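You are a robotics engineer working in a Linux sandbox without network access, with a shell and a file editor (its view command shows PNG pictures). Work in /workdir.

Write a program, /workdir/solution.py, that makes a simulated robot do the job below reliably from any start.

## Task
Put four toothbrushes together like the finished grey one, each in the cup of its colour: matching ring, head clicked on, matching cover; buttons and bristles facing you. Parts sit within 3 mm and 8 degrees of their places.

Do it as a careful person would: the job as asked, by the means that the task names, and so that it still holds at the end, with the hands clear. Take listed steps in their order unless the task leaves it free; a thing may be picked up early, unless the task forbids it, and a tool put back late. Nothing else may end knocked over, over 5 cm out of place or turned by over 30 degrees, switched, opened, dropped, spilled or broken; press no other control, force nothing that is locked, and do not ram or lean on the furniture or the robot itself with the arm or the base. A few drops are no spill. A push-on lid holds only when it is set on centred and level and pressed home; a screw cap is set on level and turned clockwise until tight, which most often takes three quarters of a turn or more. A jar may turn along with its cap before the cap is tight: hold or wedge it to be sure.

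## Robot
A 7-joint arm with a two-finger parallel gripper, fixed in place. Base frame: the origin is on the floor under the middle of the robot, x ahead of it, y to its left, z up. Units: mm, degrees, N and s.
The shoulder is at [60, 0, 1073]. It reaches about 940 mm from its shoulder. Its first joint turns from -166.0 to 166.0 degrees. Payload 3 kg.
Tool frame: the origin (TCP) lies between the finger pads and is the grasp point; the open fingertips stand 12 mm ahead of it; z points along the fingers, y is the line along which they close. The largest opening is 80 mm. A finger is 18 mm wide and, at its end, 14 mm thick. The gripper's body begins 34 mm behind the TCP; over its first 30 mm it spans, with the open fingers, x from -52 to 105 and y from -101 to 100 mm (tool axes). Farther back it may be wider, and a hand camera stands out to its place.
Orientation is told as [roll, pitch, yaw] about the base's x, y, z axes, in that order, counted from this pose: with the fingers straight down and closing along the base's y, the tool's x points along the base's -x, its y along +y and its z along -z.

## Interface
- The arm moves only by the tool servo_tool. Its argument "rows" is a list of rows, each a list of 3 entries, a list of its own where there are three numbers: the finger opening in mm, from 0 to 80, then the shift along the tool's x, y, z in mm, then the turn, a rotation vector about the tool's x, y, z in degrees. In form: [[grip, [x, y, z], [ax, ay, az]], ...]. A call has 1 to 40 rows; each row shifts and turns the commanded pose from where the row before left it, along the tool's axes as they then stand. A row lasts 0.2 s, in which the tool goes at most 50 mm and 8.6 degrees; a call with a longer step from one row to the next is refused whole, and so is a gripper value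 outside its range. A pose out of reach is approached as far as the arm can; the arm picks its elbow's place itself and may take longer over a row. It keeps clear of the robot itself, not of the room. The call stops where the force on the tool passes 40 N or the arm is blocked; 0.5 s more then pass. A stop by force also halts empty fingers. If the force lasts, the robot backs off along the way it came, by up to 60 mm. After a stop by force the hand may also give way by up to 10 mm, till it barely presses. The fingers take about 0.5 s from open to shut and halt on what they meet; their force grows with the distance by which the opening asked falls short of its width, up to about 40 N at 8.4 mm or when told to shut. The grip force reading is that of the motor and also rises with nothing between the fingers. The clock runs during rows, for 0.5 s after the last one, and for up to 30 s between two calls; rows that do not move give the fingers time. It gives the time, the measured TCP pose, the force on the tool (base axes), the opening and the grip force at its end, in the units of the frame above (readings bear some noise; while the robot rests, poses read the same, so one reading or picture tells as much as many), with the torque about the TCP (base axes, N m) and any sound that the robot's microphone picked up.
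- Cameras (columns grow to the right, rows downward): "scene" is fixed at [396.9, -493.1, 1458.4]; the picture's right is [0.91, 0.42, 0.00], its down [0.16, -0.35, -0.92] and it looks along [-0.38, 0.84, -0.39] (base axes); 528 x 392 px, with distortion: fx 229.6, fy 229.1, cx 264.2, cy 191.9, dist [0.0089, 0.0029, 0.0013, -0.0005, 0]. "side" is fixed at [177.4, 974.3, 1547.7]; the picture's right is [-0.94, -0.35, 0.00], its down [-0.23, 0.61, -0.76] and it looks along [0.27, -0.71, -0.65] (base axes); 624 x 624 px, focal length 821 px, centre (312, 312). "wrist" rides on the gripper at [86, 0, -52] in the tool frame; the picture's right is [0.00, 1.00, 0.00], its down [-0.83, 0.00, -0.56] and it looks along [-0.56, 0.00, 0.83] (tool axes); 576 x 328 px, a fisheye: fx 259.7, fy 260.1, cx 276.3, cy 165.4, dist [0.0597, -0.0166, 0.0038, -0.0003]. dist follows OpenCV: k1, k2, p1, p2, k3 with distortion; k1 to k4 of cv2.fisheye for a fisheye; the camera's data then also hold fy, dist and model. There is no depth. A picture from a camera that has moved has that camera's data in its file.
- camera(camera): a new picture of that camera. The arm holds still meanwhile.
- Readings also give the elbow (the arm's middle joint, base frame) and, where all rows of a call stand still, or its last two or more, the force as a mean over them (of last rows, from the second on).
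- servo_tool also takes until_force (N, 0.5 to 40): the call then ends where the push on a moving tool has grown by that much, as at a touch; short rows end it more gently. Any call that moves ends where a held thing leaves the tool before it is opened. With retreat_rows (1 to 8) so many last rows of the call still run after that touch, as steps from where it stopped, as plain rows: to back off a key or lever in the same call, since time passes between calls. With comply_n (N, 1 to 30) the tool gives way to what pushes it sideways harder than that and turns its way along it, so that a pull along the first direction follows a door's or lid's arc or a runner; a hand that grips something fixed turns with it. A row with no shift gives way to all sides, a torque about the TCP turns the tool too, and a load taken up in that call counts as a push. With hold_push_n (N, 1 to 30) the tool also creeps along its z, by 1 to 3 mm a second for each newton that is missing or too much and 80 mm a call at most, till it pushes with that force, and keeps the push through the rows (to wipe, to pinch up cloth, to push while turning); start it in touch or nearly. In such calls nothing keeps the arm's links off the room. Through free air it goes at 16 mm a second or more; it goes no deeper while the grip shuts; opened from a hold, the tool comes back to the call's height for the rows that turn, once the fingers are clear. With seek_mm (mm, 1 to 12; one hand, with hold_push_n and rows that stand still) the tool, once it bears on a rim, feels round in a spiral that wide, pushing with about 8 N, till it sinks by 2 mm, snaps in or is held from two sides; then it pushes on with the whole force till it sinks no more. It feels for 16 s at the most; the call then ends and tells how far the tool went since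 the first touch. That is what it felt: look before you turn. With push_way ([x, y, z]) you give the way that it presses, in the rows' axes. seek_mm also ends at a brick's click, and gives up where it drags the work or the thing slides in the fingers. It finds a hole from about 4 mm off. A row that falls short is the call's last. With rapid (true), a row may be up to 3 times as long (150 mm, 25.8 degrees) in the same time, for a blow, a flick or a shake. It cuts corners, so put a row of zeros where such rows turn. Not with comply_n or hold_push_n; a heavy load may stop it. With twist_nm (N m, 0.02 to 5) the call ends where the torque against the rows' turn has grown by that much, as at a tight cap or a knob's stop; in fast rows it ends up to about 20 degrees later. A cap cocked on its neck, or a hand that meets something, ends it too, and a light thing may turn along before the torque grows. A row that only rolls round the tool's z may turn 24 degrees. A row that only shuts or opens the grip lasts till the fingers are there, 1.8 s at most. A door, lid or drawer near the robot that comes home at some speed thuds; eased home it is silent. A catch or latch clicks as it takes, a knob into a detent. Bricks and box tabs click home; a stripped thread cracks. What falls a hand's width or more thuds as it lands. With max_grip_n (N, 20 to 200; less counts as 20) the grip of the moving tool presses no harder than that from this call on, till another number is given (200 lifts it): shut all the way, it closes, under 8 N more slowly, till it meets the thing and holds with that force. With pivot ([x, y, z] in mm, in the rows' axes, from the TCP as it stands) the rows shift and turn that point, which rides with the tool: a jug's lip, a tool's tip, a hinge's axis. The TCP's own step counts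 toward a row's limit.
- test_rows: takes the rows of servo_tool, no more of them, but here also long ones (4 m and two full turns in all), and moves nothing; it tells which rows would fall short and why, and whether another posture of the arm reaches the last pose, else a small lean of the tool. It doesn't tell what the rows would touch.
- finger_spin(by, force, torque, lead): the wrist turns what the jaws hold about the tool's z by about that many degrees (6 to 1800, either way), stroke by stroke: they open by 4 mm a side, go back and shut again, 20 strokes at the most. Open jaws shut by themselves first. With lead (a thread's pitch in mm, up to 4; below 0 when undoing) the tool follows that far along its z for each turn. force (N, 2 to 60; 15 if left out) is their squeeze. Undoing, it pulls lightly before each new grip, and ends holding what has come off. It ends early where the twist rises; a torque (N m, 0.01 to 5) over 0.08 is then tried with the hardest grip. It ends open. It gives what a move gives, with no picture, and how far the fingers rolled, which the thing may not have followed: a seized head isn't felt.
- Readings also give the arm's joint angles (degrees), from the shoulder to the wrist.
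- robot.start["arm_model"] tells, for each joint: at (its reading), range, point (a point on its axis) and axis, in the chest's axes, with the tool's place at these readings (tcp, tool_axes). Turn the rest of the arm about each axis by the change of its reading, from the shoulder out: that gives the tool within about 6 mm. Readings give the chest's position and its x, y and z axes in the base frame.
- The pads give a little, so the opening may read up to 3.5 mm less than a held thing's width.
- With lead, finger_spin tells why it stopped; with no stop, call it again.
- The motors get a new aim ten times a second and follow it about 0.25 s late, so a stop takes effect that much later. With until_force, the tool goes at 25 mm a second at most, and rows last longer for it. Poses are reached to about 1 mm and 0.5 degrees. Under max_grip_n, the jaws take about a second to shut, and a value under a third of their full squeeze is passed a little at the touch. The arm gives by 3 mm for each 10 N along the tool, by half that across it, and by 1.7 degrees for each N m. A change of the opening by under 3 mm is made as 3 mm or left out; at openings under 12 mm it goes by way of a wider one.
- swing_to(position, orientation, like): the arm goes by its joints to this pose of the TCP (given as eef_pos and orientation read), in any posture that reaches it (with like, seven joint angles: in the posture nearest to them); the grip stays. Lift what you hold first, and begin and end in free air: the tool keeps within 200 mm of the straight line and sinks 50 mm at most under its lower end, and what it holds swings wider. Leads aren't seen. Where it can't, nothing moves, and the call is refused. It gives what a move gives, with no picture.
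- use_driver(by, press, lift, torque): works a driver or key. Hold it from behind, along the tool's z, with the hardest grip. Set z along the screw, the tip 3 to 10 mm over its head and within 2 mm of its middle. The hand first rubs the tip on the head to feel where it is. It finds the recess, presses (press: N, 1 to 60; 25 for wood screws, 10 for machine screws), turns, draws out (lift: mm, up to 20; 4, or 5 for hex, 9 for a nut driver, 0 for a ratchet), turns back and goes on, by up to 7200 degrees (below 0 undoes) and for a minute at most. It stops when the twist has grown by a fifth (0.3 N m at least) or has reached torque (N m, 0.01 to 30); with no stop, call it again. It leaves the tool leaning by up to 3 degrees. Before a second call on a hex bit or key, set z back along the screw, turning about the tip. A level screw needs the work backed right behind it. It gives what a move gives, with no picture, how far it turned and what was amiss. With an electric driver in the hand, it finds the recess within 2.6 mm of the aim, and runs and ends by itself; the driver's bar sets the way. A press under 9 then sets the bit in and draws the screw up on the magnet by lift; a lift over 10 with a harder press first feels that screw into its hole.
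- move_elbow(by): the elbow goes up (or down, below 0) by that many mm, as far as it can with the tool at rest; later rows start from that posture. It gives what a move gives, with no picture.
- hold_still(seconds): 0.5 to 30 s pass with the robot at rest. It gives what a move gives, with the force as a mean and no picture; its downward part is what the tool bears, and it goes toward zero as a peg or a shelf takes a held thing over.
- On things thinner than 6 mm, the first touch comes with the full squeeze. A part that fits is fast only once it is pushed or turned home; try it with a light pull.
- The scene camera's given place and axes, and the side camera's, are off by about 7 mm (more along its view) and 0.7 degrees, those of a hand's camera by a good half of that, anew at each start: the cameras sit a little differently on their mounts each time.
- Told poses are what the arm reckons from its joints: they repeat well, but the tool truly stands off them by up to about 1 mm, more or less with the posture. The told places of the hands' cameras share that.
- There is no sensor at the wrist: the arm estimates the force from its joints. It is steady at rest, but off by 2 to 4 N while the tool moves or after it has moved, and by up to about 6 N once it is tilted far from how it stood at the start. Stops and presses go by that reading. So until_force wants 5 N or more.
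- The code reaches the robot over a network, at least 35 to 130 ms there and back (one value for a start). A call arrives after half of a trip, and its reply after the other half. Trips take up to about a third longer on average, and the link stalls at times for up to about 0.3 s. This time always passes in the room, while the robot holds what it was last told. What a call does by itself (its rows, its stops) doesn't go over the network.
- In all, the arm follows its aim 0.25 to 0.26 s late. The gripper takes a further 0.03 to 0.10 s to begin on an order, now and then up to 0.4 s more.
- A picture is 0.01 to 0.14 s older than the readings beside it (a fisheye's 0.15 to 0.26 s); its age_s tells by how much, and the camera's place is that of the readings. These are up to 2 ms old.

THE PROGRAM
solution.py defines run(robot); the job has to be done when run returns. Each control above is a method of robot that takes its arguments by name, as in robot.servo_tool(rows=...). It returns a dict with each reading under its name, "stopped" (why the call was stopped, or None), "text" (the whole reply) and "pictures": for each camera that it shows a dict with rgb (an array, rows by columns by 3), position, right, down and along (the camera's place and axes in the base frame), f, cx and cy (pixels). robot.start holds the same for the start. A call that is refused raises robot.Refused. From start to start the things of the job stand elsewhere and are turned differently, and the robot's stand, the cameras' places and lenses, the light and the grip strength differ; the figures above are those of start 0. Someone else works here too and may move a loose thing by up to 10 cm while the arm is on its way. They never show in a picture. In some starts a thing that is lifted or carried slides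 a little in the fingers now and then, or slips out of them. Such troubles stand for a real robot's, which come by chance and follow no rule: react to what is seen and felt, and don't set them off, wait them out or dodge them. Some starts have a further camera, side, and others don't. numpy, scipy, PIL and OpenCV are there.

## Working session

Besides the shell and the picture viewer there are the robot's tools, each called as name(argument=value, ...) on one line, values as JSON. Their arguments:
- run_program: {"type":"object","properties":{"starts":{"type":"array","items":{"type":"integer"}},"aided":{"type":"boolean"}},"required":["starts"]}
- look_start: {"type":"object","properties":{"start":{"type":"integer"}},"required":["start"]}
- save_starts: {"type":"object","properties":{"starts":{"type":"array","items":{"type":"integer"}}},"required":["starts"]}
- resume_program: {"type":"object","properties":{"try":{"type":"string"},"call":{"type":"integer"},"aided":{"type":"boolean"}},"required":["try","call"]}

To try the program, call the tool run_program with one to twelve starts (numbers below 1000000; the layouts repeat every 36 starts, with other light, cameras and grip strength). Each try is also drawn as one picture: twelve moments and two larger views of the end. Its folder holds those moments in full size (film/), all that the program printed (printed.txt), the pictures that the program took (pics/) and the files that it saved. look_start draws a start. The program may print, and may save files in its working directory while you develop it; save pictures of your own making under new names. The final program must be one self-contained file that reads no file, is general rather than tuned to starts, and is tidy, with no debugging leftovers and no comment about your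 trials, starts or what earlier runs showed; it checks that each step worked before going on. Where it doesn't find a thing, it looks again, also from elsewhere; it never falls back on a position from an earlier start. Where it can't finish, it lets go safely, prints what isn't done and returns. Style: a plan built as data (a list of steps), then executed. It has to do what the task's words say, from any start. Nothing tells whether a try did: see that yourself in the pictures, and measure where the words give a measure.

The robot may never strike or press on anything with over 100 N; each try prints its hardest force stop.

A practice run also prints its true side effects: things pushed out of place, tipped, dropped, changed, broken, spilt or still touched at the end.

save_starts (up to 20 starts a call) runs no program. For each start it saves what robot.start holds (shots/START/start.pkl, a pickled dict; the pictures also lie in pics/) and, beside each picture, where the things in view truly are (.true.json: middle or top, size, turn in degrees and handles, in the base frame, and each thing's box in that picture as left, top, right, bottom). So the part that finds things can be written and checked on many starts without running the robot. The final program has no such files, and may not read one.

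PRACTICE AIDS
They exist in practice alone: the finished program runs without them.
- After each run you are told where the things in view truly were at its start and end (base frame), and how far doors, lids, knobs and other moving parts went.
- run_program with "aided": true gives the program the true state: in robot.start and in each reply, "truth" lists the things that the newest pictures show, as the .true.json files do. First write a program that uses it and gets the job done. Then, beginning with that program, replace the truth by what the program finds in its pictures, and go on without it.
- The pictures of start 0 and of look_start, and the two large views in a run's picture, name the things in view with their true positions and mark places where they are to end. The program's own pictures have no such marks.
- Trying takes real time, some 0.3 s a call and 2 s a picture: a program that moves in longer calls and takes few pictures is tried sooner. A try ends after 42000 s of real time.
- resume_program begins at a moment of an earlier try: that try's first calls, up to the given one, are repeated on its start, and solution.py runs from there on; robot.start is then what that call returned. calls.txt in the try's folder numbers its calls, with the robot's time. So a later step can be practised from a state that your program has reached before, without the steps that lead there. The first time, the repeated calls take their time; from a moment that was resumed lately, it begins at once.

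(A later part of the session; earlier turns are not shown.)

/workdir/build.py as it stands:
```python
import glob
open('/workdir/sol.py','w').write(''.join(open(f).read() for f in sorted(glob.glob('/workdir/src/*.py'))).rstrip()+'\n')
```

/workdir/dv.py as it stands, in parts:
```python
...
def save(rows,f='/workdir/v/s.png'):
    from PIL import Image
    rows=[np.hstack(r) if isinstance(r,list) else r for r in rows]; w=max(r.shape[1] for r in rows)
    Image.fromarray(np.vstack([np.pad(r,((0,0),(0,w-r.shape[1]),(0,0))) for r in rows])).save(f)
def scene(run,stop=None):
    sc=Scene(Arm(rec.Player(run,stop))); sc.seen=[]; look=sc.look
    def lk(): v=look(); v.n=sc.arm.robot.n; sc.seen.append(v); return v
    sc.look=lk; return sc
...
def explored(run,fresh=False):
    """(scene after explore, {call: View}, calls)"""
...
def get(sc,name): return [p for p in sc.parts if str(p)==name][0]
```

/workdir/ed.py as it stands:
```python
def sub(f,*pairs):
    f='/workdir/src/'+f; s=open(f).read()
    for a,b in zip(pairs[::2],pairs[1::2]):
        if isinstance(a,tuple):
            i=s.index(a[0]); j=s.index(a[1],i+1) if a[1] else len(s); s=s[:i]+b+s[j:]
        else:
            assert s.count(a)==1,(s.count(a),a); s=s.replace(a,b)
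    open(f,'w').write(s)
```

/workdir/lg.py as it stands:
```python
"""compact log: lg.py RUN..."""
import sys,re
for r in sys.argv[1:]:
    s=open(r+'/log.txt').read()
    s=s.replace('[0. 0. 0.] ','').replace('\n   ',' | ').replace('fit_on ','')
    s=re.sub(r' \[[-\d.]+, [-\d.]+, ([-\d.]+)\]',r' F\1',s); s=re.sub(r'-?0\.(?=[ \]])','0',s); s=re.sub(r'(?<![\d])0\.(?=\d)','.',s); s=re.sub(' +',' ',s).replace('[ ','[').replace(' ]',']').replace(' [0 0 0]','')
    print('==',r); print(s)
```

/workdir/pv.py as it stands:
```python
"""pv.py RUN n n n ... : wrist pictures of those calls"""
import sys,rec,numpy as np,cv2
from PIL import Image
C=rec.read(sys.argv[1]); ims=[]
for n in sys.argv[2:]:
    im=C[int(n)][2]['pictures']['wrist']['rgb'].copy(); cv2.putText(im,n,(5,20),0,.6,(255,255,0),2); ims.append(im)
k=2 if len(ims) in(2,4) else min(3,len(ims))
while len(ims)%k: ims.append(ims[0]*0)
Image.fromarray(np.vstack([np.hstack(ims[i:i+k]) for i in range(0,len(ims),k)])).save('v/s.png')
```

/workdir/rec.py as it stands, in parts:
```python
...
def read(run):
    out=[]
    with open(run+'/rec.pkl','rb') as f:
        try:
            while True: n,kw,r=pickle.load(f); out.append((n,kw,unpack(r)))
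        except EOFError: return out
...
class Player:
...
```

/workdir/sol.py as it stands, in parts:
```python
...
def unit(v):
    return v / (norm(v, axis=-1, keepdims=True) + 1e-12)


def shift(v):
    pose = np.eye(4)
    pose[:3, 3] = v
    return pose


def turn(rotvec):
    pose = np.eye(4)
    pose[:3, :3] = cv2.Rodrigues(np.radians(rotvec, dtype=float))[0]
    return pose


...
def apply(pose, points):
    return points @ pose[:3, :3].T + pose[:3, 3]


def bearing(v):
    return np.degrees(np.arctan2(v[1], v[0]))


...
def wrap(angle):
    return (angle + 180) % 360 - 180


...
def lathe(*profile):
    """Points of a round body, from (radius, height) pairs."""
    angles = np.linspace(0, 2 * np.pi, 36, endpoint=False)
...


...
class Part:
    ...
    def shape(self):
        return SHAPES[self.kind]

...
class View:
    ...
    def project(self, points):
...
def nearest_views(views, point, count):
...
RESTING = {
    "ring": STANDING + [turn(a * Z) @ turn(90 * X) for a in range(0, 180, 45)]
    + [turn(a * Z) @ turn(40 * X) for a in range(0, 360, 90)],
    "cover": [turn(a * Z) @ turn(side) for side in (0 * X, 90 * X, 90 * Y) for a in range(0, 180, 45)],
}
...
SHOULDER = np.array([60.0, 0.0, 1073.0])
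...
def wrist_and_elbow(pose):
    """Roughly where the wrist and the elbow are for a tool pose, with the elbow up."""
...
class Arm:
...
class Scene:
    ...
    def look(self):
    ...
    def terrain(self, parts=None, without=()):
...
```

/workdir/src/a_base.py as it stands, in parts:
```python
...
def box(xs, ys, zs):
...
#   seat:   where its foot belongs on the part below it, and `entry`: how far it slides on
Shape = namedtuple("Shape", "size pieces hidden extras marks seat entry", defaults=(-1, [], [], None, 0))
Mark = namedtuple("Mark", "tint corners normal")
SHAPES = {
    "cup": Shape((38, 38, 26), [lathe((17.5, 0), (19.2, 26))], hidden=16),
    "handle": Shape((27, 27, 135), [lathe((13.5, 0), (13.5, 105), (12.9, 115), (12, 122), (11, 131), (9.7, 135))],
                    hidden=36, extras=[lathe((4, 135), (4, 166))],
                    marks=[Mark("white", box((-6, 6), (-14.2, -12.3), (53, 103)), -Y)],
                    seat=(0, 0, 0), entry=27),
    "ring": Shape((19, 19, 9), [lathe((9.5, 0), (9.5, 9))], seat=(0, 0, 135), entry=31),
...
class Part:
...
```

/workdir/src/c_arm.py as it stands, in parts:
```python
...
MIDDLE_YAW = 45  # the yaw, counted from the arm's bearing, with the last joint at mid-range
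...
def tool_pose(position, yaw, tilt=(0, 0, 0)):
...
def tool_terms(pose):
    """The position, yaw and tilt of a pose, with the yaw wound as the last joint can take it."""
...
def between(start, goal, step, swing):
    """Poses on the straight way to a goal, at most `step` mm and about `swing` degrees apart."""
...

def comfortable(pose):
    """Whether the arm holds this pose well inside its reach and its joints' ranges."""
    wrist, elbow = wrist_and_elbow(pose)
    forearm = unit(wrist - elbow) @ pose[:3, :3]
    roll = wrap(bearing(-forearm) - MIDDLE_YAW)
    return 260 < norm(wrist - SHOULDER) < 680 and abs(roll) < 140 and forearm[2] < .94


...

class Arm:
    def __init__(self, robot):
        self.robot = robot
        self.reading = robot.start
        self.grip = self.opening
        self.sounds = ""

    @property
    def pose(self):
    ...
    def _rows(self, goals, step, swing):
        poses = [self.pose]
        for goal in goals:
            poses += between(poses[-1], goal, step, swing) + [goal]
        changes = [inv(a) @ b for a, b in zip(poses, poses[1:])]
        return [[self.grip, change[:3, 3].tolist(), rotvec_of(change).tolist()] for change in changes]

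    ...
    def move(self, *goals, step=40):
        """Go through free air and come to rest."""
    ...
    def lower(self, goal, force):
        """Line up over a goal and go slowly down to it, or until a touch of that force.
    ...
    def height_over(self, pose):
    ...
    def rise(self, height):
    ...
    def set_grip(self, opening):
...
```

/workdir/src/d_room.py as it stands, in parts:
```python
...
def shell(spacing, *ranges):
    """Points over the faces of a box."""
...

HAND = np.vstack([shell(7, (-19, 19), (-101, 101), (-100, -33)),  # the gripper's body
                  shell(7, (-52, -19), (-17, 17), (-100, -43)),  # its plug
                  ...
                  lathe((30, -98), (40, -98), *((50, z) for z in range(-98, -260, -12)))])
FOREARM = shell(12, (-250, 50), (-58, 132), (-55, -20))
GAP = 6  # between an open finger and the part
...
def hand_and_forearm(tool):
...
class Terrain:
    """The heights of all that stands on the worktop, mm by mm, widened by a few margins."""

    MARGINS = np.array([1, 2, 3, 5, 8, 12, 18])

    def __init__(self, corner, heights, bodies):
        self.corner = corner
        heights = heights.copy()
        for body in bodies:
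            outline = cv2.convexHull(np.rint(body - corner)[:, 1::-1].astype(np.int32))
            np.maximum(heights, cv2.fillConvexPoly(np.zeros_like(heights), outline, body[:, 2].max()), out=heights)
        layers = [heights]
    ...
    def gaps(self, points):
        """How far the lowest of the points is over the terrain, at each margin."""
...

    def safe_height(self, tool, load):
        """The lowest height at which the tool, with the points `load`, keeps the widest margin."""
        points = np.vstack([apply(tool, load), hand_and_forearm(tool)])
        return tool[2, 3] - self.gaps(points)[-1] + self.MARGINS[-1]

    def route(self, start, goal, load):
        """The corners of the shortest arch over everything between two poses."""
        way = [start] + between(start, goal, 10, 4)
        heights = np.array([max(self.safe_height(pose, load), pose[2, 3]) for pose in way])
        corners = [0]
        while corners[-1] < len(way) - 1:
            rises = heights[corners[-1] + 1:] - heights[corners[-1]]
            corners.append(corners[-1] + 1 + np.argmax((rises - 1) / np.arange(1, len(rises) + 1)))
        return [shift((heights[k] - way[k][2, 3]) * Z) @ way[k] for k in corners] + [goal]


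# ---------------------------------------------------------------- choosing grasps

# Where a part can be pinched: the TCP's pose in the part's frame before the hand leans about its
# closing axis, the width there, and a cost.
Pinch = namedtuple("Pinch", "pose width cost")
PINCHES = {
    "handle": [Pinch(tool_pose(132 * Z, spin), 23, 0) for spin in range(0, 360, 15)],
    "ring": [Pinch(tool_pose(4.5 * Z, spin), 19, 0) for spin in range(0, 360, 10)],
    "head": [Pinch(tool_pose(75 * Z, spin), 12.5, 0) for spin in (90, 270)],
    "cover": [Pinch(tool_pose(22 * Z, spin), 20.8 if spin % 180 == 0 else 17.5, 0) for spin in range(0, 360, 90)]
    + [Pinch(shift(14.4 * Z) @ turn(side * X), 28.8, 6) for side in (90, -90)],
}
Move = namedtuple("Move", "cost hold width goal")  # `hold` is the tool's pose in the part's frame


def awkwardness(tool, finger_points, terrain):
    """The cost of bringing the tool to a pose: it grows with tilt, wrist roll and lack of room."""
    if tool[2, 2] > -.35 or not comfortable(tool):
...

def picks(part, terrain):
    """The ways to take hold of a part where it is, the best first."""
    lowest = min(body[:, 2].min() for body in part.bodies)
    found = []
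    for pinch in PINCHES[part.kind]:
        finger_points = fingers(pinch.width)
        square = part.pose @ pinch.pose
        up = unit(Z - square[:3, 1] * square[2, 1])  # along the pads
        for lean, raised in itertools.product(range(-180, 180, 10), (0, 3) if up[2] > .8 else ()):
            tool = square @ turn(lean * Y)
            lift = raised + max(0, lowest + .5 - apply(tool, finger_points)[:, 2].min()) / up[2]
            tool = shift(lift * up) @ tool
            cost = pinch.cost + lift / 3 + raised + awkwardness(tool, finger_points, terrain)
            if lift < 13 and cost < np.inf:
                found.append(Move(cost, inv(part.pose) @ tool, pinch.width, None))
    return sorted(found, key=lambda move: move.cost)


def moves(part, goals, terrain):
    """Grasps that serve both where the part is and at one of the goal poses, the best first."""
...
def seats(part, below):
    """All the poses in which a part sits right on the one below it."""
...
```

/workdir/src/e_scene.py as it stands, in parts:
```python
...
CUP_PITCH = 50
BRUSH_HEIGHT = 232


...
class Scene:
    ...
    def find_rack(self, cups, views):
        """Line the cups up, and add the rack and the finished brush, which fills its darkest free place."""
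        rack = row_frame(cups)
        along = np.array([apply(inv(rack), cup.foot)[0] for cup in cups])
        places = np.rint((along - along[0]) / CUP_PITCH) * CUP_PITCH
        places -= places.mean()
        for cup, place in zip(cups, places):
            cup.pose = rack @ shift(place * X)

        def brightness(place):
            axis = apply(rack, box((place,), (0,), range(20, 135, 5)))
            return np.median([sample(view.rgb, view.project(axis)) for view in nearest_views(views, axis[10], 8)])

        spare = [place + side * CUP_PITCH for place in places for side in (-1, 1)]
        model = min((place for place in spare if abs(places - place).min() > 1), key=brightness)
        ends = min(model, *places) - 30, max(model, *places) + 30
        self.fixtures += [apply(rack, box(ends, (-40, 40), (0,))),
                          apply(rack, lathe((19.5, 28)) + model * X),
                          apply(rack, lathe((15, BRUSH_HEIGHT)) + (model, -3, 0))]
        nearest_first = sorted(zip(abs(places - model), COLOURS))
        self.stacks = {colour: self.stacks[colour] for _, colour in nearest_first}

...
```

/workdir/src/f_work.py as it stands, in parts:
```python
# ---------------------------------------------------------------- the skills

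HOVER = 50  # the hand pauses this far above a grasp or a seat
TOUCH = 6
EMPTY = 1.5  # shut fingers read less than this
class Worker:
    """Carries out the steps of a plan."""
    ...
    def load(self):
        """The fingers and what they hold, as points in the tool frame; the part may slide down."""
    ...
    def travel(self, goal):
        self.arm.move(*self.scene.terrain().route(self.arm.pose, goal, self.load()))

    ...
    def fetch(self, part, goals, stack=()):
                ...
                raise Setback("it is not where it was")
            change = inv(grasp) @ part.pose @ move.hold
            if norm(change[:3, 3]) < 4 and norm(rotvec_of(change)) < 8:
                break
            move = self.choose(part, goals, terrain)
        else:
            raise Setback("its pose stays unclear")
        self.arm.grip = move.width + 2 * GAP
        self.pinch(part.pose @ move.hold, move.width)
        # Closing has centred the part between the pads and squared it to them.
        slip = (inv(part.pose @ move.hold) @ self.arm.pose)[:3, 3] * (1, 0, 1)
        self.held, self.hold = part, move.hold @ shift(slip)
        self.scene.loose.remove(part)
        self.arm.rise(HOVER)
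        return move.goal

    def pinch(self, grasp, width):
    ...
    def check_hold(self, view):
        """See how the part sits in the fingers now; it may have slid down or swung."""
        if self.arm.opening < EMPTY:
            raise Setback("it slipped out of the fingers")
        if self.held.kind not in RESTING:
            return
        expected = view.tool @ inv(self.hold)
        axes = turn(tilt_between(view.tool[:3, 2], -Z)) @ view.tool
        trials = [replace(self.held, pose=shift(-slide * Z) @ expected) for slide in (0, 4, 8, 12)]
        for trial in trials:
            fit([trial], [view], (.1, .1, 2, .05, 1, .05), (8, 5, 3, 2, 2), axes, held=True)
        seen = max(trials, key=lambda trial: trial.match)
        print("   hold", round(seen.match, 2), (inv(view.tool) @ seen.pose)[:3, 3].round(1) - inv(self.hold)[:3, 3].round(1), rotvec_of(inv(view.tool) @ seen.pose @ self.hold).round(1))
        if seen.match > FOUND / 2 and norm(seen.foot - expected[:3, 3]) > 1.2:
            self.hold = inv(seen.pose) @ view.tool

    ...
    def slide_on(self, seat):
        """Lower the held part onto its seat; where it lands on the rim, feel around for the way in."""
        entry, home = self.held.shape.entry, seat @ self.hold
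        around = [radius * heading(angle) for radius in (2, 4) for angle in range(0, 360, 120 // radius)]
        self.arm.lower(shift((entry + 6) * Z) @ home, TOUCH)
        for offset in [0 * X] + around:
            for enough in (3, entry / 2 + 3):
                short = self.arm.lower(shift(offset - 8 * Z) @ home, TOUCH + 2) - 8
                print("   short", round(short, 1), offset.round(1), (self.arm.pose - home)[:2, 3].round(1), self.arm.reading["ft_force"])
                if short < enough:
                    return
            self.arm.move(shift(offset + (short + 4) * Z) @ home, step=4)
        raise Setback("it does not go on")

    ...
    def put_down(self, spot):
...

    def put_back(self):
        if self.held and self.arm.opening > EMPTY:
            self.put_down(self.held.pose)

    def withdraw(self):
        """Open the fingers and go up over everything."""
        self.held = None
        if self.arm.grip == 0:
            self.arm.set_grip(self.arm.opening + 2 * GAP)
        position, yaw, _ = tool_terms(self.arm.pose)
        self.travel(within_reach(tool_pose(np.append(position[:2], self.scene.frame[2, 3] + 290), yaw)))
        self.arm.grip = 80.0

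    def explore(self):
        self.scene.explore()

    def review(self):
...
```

```bash
cd /workdir && python tl.py runs/014_start6 62 66; python tl.py runs/014_start6 254 259;  python - <<'E'
import rec
C=rec.read('runs/014_start6')
print(C[65][2]['text']); print([( [round(x) for x in r[1]],[round(x) for x in r[2]]) for r in C[65][1]['rows']])
E
python tl.py runs/014_start9 103 113; python lg.py runs/014_start5 | grep -B1 SETBACK | cut -c1-330 | head -30
```

```text
62 servo 9 6 t 134.3 [529.0, 585.5, 1000.1] [0.2, -0.3, 105.3] F [-0.9, -0.1, 0.0] w 33.4 0.0  
63 servo 4  t 135.9 [529.0, 585.5, 1000.2] [0.2, -0.3, 105.3] F [-0.8, -0.1, 0.3] w 21.8 43.8  
64 servo 8  t 138.1 [528.6, 585.4, 1049.8] [0.2, -0.3, 105.3] F [0.3, -0.9, -0.5] w 21.8 44.6  
65 servo 24  t 140.5 [538.6, 568.1, 1164.6] [0.1, -0.3, 105.3] F [-0.5, 0.1, 0.2] w 21.8 43.7  
66 servo 12  t 143.8 [529.3, 585.6, 1049.8] [-0.2, 0.1, 105.4] F [0.2, -0.5, -1.6] w 21.8 43.8  
254 servo 4  t 546.2 [568.5, 545.6, 999.9] [-0.1, 0.0, 89.7] F [0.8, 0.5, 1.1] w 22.7 44.5  
255 servo 8  t 548.4 [568.1, 545.3, 1050.1] [-0.1, 0.0, 89.7] F [0.3, -0.2, -1.5] w 22.7 44.0  
256 servo 22  t 550.7 [579.6, 524.6, 1172.4] [0.1, 0.1, 89.7] F [0.6, 0.4, -1.6] w 22.6 43.7  
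257 servo 12  t 551.6 [579.5, 524.6, 1173.8] [0.0, 0.0, 89.7] F [0.6, 0.0, -1.7] w 22.6 44.3  
258 servo 4  t 553.2 [579.6, 524.6, 1173.8] [0.0, 0.0, 89.7] F [0.7, 0.0, -0.7] w 34.6 0.1  thud
259 servo 9  t 555.9 [547.9, 492.0, 1157.9] [0.0, 0.0, 89.7] F [0.3, 1.4, 0.6] w 34.6 0.1  
t: 140.5
eef_pos: [538.6, 568.1, 1164.6]
orientation: [0.1, -0.3, 105.3]
ft_force: [-0.5, 0.1, 0.2]
torque: [-0.03, 0.08, 0.14]
gripper_width: 21.8
grasp_force: 43.7
joint angles: [50.2, 51.3, -1.3, 26.0, 1.4, 102.6, -55.7]
elbow: [252.1, 227.8, 1206.0]
out of reach, approached as far as the arm can: row 7 (row 7: the arm is stretched; short by 32.0 mm and 0.0 degrees)
joints allow a turn about the tool's z of: [180.0, -150.0]
chest position: [-0.1, 0.1, 1073.0]
chest axes: [[1.0, 0.0, 0.0], [0.0, 1.0, 0.0], [0.0, 0.0, 1.0]]
[([0, 0, 0], [0, 0, 0]), ([0, 0, 0], [0, 0, 0]), ([6, -2, -38], [0, 0, 0]), ([6, -2, -38], [0, 0, 0]), ([6, -2, -38], [0, 0, 0]), ([0, 0, 0], [0, 0, 0]), ([9, -3, -31], [0, 0, 0]), ([0, 0, 0], [0, 0, 0]), ([34, -12, 0], [0, 0, 0]), ([34, -12, 0], [0, 0, 0]), ([34, -12, 0], [0, 0, 0]), ([0, 0, 0], [0, 0, 0]), ([32, -11, 16], [0, 0, 0]), ([32, -11, 16], [0, 0, 0]), ([32, -11, 16], [0, 0, 0]), ([32, -11, 16], [0, 0, 0]), ([32, -11, 16], [0, 0, 0]), ([32, -11, 16], [0, 0, 0]), ([32, -11, 16], [0, 0, 0]), ([0, 0, 0], [0, 0, 0]), ([0, 0, 22], [0, 0, 0]), ([0, 0, 0], [0, 0, 0]), ([0, 0, 0], [0, 0, 0]), ([0, 0, 0], [0, 0, 0])]
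103 camera 
      103 marker ring [352. 409. 872.] {'yaw': 135.0, 'tilt': 0}
104 servo 16  t 227.2 [392.4, 581.3, 1049.1] [0.3, 0.1, 105.0] F [-0.8, 1.6, -0.3] w 35.6 0.1  
105 camera 
106 servo 9 6 t 229.7 [392.5, 580.0, 1025.0] [-0.1, -0.1, 105.0] F [1.2, -0.6, -1.4] w 35.6 0.0  
107 servo 9 6 t 232.0 [392.9, 579.9, 1000.1] [-0.1, -0.1, 105.0] F [-0.2, -0.4, -0.9] w 35.6 0.1  
108 servo 4  t 233.6 [392.9, 580.0, 1000.1] [-0.1, -0.1, 105.5] F [-0.1, -1.2, -0.7] w 22.1 34.6  
109 servo 8  t 235.2 [392.9, 579.5, 1049.9] [-0.1, -0.1, 105.5] F [-1.1, -0.6, -1.7] w 0.0 26.3 stopped in row 7: the held thing left the tool; the commanded pose is now the measured one 
110 servo 4  t 236.7 [392.9, 579.5, 1049.9] [-0.1, -0.1, 105.5] F [-1.1, -0.7, -1.8] w 12.0 0.1  
111 servo 10  t 239.4 [393.0, 579.3, 1157.4] [-0.1, -0.1, 105.5] F [-1.2, -1.1, -0.3] w 12.0 0.0  
112 servo 11  t 242.1 [228.4, 494.6, 1158.6] [0.0, 0.2, 45.1] F [0.3, 0.1, -1.8] w 80.1 0.1  
113 camera 
      113 toothbrush handle [365. 512. 886.] {'yaw': -62.0, 'tilt': 99}
      113 brush head [288. 530. 876.] {'yaw': -77.0, 'tilt': 85}
      113 brush head [439. 481. 875.] {'yaw': 86.0, 'tilt': 91}
      113 brush head [428. 466. 910.] {'yaw': -52.0, 'tilt': 9}
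set_aside blue cover 55
SETBACK 60 set aside blue cover - it is not where it was
--
white head pink 257 | track .62 | short 22.4 [.1 .2] F.2 | short 22.4 [.1 .3] F1.1 | short 22.6 [2. 0 0] [2. .1] F.3 | short 22.6 [2. 0 0] [2.2 .2] F.7 | short 22.8 [1. 1.7 0] [1.2 2.4] F1.0 | short 22.4 [1. 1.7 0] [.8 1.1] F.2 | short 22.7 [-1. 1.7 0] [-.3 1.8] F2.0 | short 22.8 [-1. 1.7 0] [-1.8 1.2] F.3 | short 22.7 [-2. 0 0]
SETBACK 326 fit on white head - it does not go on
put_back 326
SETBACK 327 put back - the arm fell short (stopped in row 10: the force on the tool passed its limit at 68 N (the readings are from after the stop); the commanded pose is now the measured one)
--
white head pink 359 | track .04 | short -8.5 [-.1 -.8] F-1.2 | push 20 1068.5 | push 28 1067.1 | push 34 1064.5 
SETBACK 375 fit on white head - it does not click
--
white head pink 411 | track .02 | short -8.4 [.4 0] F.2 | push 20 1068.6 | push 28 1066.6 | push 34 1064.0 
SETBACK 427 fit on white head - it does not click
--
white head pink 463 | track .04 | short -8.2 [.2 .4] F.5 | push 20 1068.2 | push 28 1066.4 | push 34 1063.8 
SETBACK 479 fit on white head - it does not click
```

```bash
cd /workdir && python tl.py runs/014_start5 262 274; python tl.py runs/014_start5 275 330 -c; python tl.py runs/014_start5 55 62;  python pv.py runs/014_start5 58 60 268
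```

```text
262 camera 
263 servo 9 6 t 551.9 [475.5, 440.0, 967.6] [0.2, -0.1, 47.0] F [-0.2, 0.4, -1.1] w 24.0 0.1  
264 servo 9 6 t 554.2 [476.6, 441.2, 943.1] [-0.3, -0.2, 47.0] F [-0.5, 0.7, -0.1] w 24.0 0.1  
265 servo 4  t 555.8 [476.6, 441.2, 943.2] [-0.3, -0.2, 47.0] F [-0.5, 0.7, 0.1] w 12.0 37.0  
266 servo 8  t 557.9 [477.0, 440.5, 993.0] [-0.3, -0.2, 47.0] F [0.0, -0.6, -3.5] w 10.8 37.5  
267 servo 16  t 561.8 [634.0, 245.7, 1143.6] [0.0, 0.1, 45.2] F [-0.1, -1.1, -1.7] w 10.8 37.0  
268 camera 
      268 brush head [ 631.  243. 1095.] {'yaw': -45.0, 'tilt': 2}
269 servo 8 6 t 564.1 [633.7, 244.9, 1124.7] [0.0, 0.0, 45.2] F [0.8, -0.7, 0.8] w 10.8 37.3  
270 servo 13 8 t 565.9 [633.8, 245.3, 1116.9] [0.0, 0.1, 45.2] F [-0.4, 0.4, 0.2] w 10.8 37.1 stopped in row 7: the force on the tool changed by as much as was asked; the commanded pose now lies on the row's line, as far along as the tool got 
271 servo 11 8 t 567.3 [633.8, 245.4, 1116.9] [0.0, 0.1, 44.7] F [-1.9, 0.5, 1.1] w 10.8 37.4 stopped in row 4: the force on the tool changed by as much as was asked; the commanded pose now lies on the row's line, as far along as the tool got 
272 servo 5  t 568.9 [633.5, 244.3, 1120.2] [0.2, -0.4, 45.2] F [-0.7, -0.1, -2.7] w 10.8 36.9  
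273 servo 11 8 t 570.4 [635.7, 245.2, 1117.1] [0.0, 0.1, 45.2] F [-0.5, -1.2, 0.3] w 10.8 36.9 stopped in row 5: the force on the tool changed by as much as was asked; the commanded pose now lies on the row's line, as far along as the tool got 
274 servo 11 8 t 571.9 [635.9, 245.3, 1117.1] [0.0, 0.1, 45.2] F [-0.3, -0.4, 0.7] w 10.8 36.6 stopped in row 4: the force on the tool changed by as much as was asked; the commanded pose now lies on the row's line, as far along as the tool got 
327 snap stopped in row 10: the force on the tool passed its limit at 68 N (the readings are from after the stop); the commanded pose is now the measured one
328 thud None
55 camera 
      55 toothbrush handle [704. 174. 958.] {'yaw': -45.0, 'tilt': 0}
56 test_rows 
57 servo 20  t 122.1 [675.8, 327.9, 923.9] [-0.1, 0.1, 9.3] F [-0.6, -1.2, 0.3] w 29.2 0.0  
58 camera 
      58 bristle cover [687. 383. 874.] {'yaw': 166.0, 'tilt': 0}
59 servo 18  t 126.4 [675.0, 328.5, 932.2] [-0.2, -0.1, 79.4] F [-1.1, -1.8, -1.8] w 29.2 0.0  
60 camera 
61 servo 13  t 129.9 [671.5, 326.2, 1157.3] [0.3, 0.1, 79.4] F [0.0, 0.4, -1.1] w 29.2 0.0  
62 servo 12  t 132.8 [342.2, 377.4, 1158.0] [-0.3, 0.0, 47.3] F [0.1, -0.8, 0.7] w 80.0 0.0  
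```

View /workdir/v/s.png

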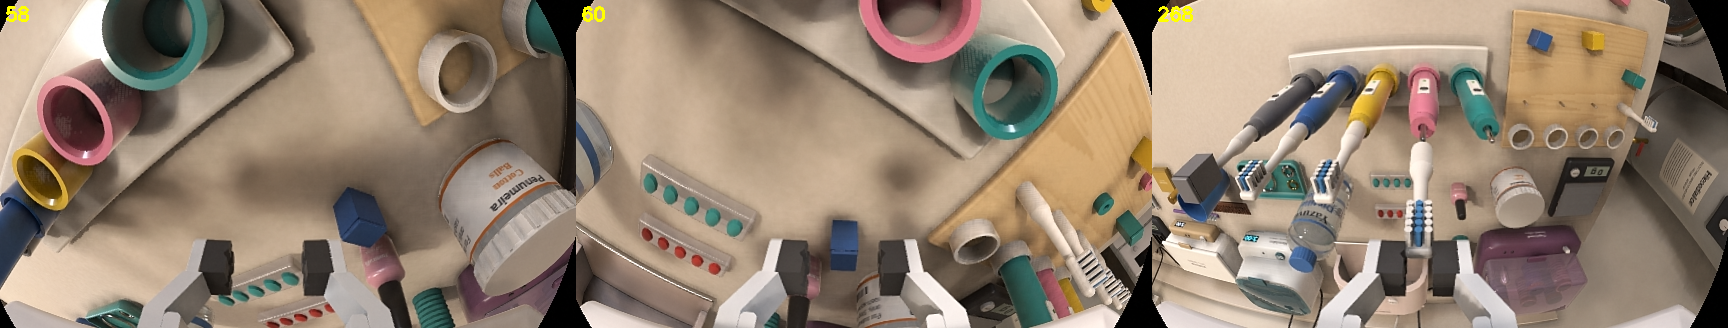

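```bash
cd /workdir
cat > t13.py <<'E'
from dv import *
rows=[]
for run,lo in (('runs/014_start6',259),('runs/014_start7',99),('runs/014_start9',111)):
    sc,V,C=explored(run); vs=[V[i] for i in V if lo<i<=lo+28]
    T={tuple(t['centre']):t for v in vs for t in v.truth if 'head' in t['name'] and t['tilt']>5}
    for c,t in T.items():
        print(run,c,t['tilt'],t['yaw']); c=np.array(c); row=[]
        for v in nearest_views(vs,c,7):
            o=v.project(c)-50; row.append(cv2.warpAffine(v.rgb,np.array([[2,0,-o[0]*2],[0,2,-o[1]*2]],float),(200,200),flags=cv2.INTER_CUBIC))
        rows.append(row)
save(rows[:7])
E
python t13.py
```

```text
runs/014_start6 (538.0, 426.0, 877.0) 91 124.0
runs/014_start6 (669.0, 410.0, 871.0) 96 139.0
runs/014_start7 (414.0, 610.0, 876.0) 94 98.0
runs/014_start7 (665.0, 548.0, 867.0) 91 31.0
runs/014_start9 (288.0, 530.0, 876.0) 85 -77.0
runs/014_start9 (439.0, 481.0, 875.0) 91 86.0
runs/014_start9 (428.0, 466.0, 910.0) 9 -52.0
```

View /workdir/v/s.png

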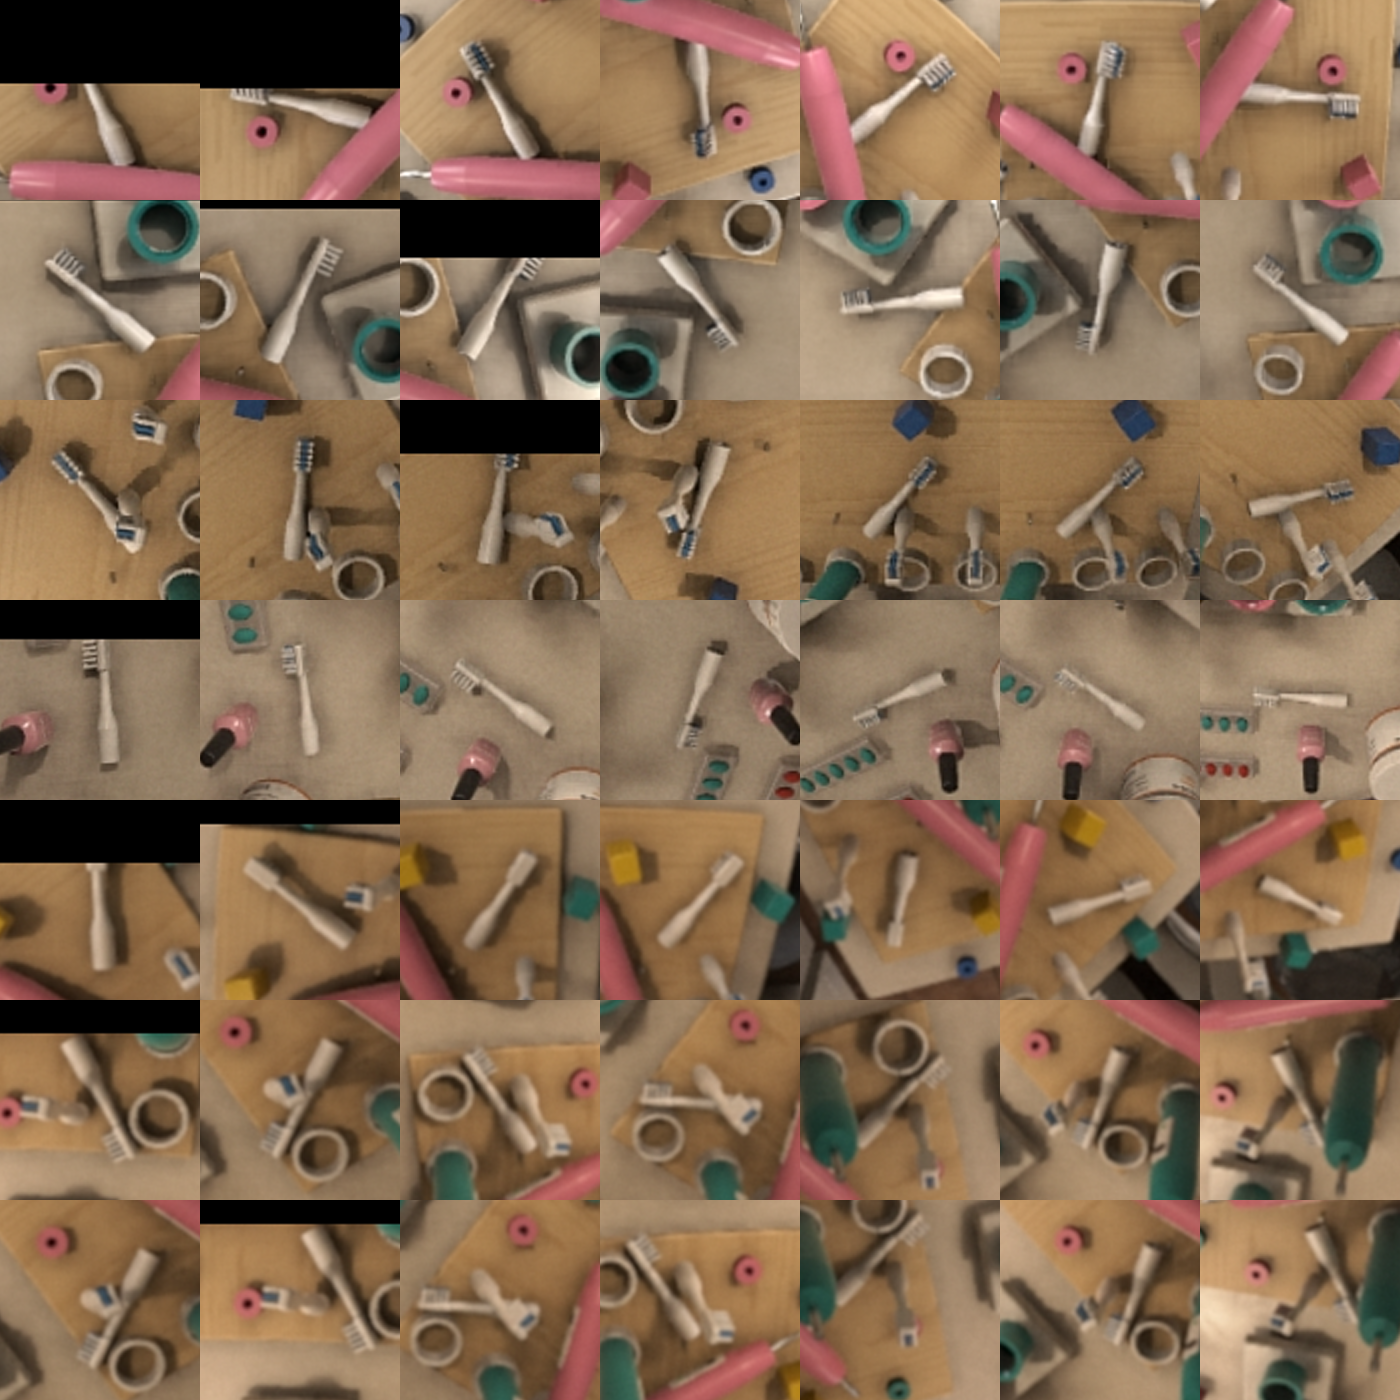

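```bash
cd /workdir && cat > t14.py <<'E'
from dv import *
ok=[]
for run in glob.glob('runs/014*'):
    a=Arm(rec.Player(run))
    for n,kw,r in a.robot.calls:
        if n=='servo_tool':
            a.reading=r; w,e=wrist_and_elbow(a.pose); d=norm(w-SHOULDER)
            if 'out of reach' in r['text']: print(run,round(d),r['joint angles'])
            else: ok.append((d,norm(e-r['elbow']),*r['joint angles']))
ok=np.array(sorted(ok)); print(ok[-4:],ok[:2],ok.min(0),ok.max(0),sep='\n')
E
python t14.py
```

```text
runs/014_start6 719 [50.2, 51.3, -1.3, 26.0, 1.4, 102.6, -55.7]
runs/014_start6 719 [50.6, 49.9, -2.4, 28.8, 1.8, 101.3, -55.6]
runs/014_start6 719 [50.0, 51.1, -0.8, 26.4, 0.9, 102.0, -55.5]
runs/014_start6 719 [50.2, 49.6, -1.1, 29.5, 0.9, 101.1, -55.6]
runs/014_start6 719 [46.9, 50.2, -5.4, 26.7, 4.2, 103.3, -45.3]
runs/014_start6 719 [46.9, 50.1, -5.3, 26.8, 4.2, 103.2, -45.3]
runs/014_start7 719 [55.8, 50.0, -2.7, 27.3, 10.2, 96.3, -52.3]
runs/014_start7 719 [55.9, 49.6, -2.8, 27.7, 10.2, 96.3, -52.2]
[[688.36  22.98  28.7   35.2  -17.4   60.4   15.1   77.   -32.3 ]
 [689.57  20.73  27.8   35.2  -16.1   59.8   14.3   77.6  -31.9 ]
 [719.45  10.61  55.8   49.7   -2.8   27.7   10.2   96.3  -52.2 ]
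 [719.53  12.41  46.9   50.1   -5.3   26.8    4.2  103.2  -45.3 ]]
[[346.51   4.38  81.    -0.9  -14.   148.6  -37.9   19.9   71.4 ]
 [347.62   1.78  80.4    3.   -14.1  148.1  -41.9   16.7   75.9 ]]
[ 346.51    0.19    1.8   -40.    -75.8    26.8   -45.4    10.3  -176.9 ]
[719.53 155.41 124.1   61.9   43.   148.6   85.3  103.2   96.8 ]
```

```bash
cd /workdir && python - <<'E'
from ed import sub
sub('c_arm.py',
('def comfortable','class Arm'),'''def stretch(pose):
    """How far the wrist is from the shoulder; the arm is straight at 720 mm."""
    return norm(wrist_and_elbow(pose)[0] - SHOULDER)


def comfortable(pose):
    """Whether the arm holds this pose well inside its reach and its joints' ranges."""
    wrist, elbow = wrist_and_elbow(pose)
    forearm = unit(wrist - elbow) @ pose[:3, :3]
    roll = wrap(bearing(-forearm) - MIDDLE_YAW)
    return 260 < norm(wrist - SHOULDER) < 695 and abs(roll) < 145 and forearm[2] < .94


def within_reach(pose):
    """The pose, drawn in towards the robot and turned back as far as the arm needs."""
    position, yaw, tilt = tool_terms(pose)
    middle = bearing(position - SHOULDER) + MIDDLE_YAW
    pose = tool_pose(position, np.clip(yaw, middle - 138, middle + 138), tilt)
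    while stretch(pose) > 680:
        pose = shift(5 * unit((SHOULDER - position) * (1, 1, 0))) @ pose
    return pose


''',
'''            poses += between(poses[-1], goal, step, swing) + [goal]
''','''            if len(poses) == 1 or not np.allclose(poses[-1], goal):
                poses += between(poses[-1], goal, step, swing) + [goal]
''')
sub('d_room.py',
('HAND = np.vstack','FOREARM ='),'''HAND_BOXES = np.array([((-19, 19), (-101, 101), (-100, -33)),  # the gripper's body
                       ((-52, -19), (-17, 17), (-100, -43)),  # its plug
                       ((19, 72), (-16, 16), (-100, -69)),  # the camera's stalk
                       ((72, 102), (-15, 15), (-100, -46))])  # the camera
HAND = np.vstack([shell(7, *ranges) for ranges in HAND_BOXES]
                 + [lathe((30, -98), (40, -98), *((50, z) for z in range(-98, -260, -12)))])
''',
('    def safe_height','# ------'),'''    def safe_height(self, tool, load):
        """The lowest height at which the tool, with the points `load`, keeps the widest margin."""
        points = np.vstack([apply(tool, load), hand_and_forearm(tool)])
        return tool[2, 3] - self.gaps(points)[-1] + self.MARGINS[-1]

    def arch(self, start, goal, load):
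        """The corners of the shortest arch over everything between two poses."""
        way = [start] + between(start, goal, 8, 4)
        heights = np.array([max(self.safe_height(pose, load), pose[2, 3]) for pose in way])
        corners = [0]
        while corners[-1] < len(way) - 1:
            rises = heights[corners[-1] + 1:] - heights[corners[-1]]
            corners.append(corners[-1] + 1 + np.argmax((rises - 1) / np.arange(1, len(rises) + 1)))
        return [shift((heights[k] - way[k][2, 3]) * Z) @ way[k] for k in corners]

    def route(self, start, goal, load, front):
        """A short, low way between two poses that stays within reach: direct, or round by the front."""
        best, least = None, np.inf
        for detour in (0, 70, 140):
            stops = [start] + [shift(detour * front) @ pose for pose in (start, goal) if detour] + [goal]
            corners = [corner for a, b in zip(stops, stops[1:]) for corner in self.arch(a, b, load)] + [goal]
            legs = np.diff([pose[:3, 3] for pose in [start] + corners], axis=0)
            beyond = max(max(stretch(pose) - 708, 260 - stretch(pose), 0) for pose in corners)
            cost = norm(legs, axis=1).sum() + abs(legs[:, 2]).sum() / 2 + 100 * beyond
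            if cost < least:
                best, least = corners, cost
        return best


''',
'[1, 2, 3, 5, 8, 12, 18]','[1, 2, 3, 5, 8, 11, 15]',
('# Where a part can be pinched','Move = namedtuple'),'''# Where a part can be pinched: the TCP's pose in the part's frame before the hand leans about its
# closing axis, the width there, and a cost that is low where the pinch is deep and sure.
Pinch = namedtuple("Pinch", "pose width cost")
PINCHES = {
    "handle": [Pinch(tool_pose(height * Z, spin), width, cost) for spin in range(0, 360, 15)
               for height, width, cost in ((133.5, 23, 25), (116, 26.5, 3), (106, 27, 0))
               if height > 110 or abs(spin % 180 - 90) <= 45],
    "ring": [Pinch(tool_pose(4.5 * Z, spin), 19, 0) for spin in range(0, 360, 10)],
    "head": [Pinch(tool_pose(height * Z, spin), 12.5, (height - 68) + (spin - 90) / 10)
             for height in (68, 76) for spin in (90, 270)],
    "cover": [Pinch(tool_pose(height * Z, spin), 17.5 if spin % 180 else 20.8, (height - 16) / 2)
              for height in (16, 23) for spin in range(0, 360, 90)]
    + [Pinch(shift(14.4 * Z) @ turn(side * X), 28.8, 6) for side in (90, -90)],
}
''',
'''def picks(part''','''def leans(part, pinch):
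    """The leans of the hand about its closing axis at which it stays clear of the part itself."""
    outline = np.vstack([np.linspace(body, body * (1, 1, 0) + body[:, 2].min() * Z, 8).reshape(-1, 3)
                         for body in part.shape.pieces + part.shape.extras])
    for lean in range(-180, 180, 10):
        points = apply(inv(pinch.pose @ turn(lean * Y)), outline)[:, None]
        if not ((HAND_BOXES[..., 0] < points) & (points < HAND_BOXES[..., 1])).all(2).any():
            yield lean


def picks(part''',
'itertools.product(range(-180, 180, 10), (0, 3) if up[2] > .8 else ())','itertools.product(leans(part, pinch) if up[2] > .8 else (), (0, 3))')
sub('f_work.py',
'route(self.arm.pose, goal, self.load())','route(self.arm.pose, goal, self.load(), -self.scene.frame[:3, 1])',
'''        if self.held.kind not in RESTING:
''','''        if self.held.kind == "handle":
''',
'for slide in (0, 4, 8, 12)]','for slide in np.arange(0, min(self.held.shape.size[2], 30), 5)]',
'''        self.arm.rise(HOVER)
        return move.goal''','''        self.arm.rise(HOVER)
        self.check_hold(self.scene.look())
        return move.goal''',
'for enough in (3, entry / 2 + 3):','for enough in (3, entry - 7):',
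('    def put_back','    def explore'),'''    def put_back(self):
        if self.held and self.arm.opening > EMPTY:
            self.put_down(self.held.pose)

    def withdraw(self):
        """Set down whatever is still held, open the fingers and go up over everything."""
        if self.held and self.arm.opening > EMPTY:
            self.arm.lower(shift(-self.arm.height_over(self.scene.frame) * Z) @ self.arm.pose, TOUCH)
        self.held = None
        if self.arm.grip == 0:
            self.arm.set_grip(self.arm.opening + 2 * GAP)
        position, yaw, _ = tool_terms(self.arm.pose)
        self.travel(within_reach(tool_pose(np.append(position[:2], self.scene.frame[2, 3] + 290), yaw)))
        self.arm.grip = 80.0

''',
'''        self.pinch(part.pose @ move.hold, move.width)
''','''        print("   grasp", round(move.cost), round(move.hold[2, 3]), [(round(t[1]), round(norm(t[2]))) for t in (tool_terms(part.pose @ move.hold), tool_terms(move.goal @ move.hold))])
        self.pinch(part.pose @ move.hold, move.width)
''')
E
cat > t15.py <<'E'
from dv import *
for run in ('runs/014_start7','runs/014_start6','runs/014_start9'):
    sc,V,C=explored(run)
    for c,st in sc.stacks.items():
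        p=get(sc,c+' handle'); t=time.time(); m=moves(p,seats(p,st[-1]),sc.terrain(without=[p,*st]))[0]; t=time.time()-t
        sc.loose.remove(p); w=Worker.__new__(Worker); w.arm=Arm(rec.Player(run,1)); w.arm.grip=0; w.arm.reading['gripper_width']=25; w.held,w.hold=p,m.hold
        R=sc.terrain().route(shift(50*Z)@p.pose@m.hold,shift(50*Z)@m.goal@m.hold,w.load(),-sc.frame[:3,1])
        _,y,ti=tool_terms(p.pose@m.hold)
        print(c,round(m.cost),round(m.hold[2,3]),round(y),ti,'%.1fs'%t,len(R),'peak',round(max(r[2,3] for r in R)),'stretch',round(max(map(stretch,R))))
        p.pose=m.goal; st.append(p)
E
python t15.py
```

```text
blue 44 136 3 [ 0.59 -9.98  0.  ] 2.5s 4 peak 1136 stretch 674
yellow 25 116 -12 [ -8.04 -39.18   0.  ] 2.2s 10 peak 1091 stretch 685
pink 24 116 153 [-17.91 -35.77   0.  ] 2.1s 9 peak 1091 stretch 699
teal 24 116 153 [-17.91 -35.77   0.  ] 2.4s 6 peak 1091 stretch 682
blue 45 134 0 [  0.01 -10.     0.  ] 2.8s 4 peak 1136 stretch 683
yellow 24 116 135 [-28.25 -28.32   0.  ] 2.5s 9 peak 1091 stretch 701
pink 24 116 135 [-28.25 -28.32   0.  ] 2.5s 9 peak 1091 stretch 687
teal 24 116 135 [-28.25 -28.32   0.  ] 2.5s 5 peak 1091 stretch 677
blue 45 134 0 [  0.02 -10.     0.  ] 3.2s 4 peak 1135 stretch 566
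yellow 23 116 135 [-28.23 -28.34   0.  ] 2.6s 9 peak 1090 stretch 673
pink 23 116 120 [-34.6  -20.07   0.  ] 2.6s 9 peak 1090 stretch 681
teal 23 116 120 [-34.6  -20.07   0.  ] 2.5s 5 peak 1090 stretch 660
```

```bash
cd /workdir && python - <<'E'
from ed import sub
sub('e_scene.py',
('        self.fixtures += [apply(rack, box(ends','        nearest_first'),'''        self.fixtures.append(apply(rack, box(ends, (-40, 40), (0,))))
        pose = rack @ shift(model * X)
        for kind, shape in SHAPES.items():
            pose = pose @ shift(shape.seat)
            self.fixtures += Part(kind, "grey", pose).bodies
''','BRUSH_HEIGHT = 232\n','')
sub('a_base.py','defaults=(-1, [], [], None, 0)','defaults=(-1, [], [], (0, 0, 0), 0)','seat=(0, 0, 0), entry=27','entry=27')
E
python build.py
```

```text
(no output)
```

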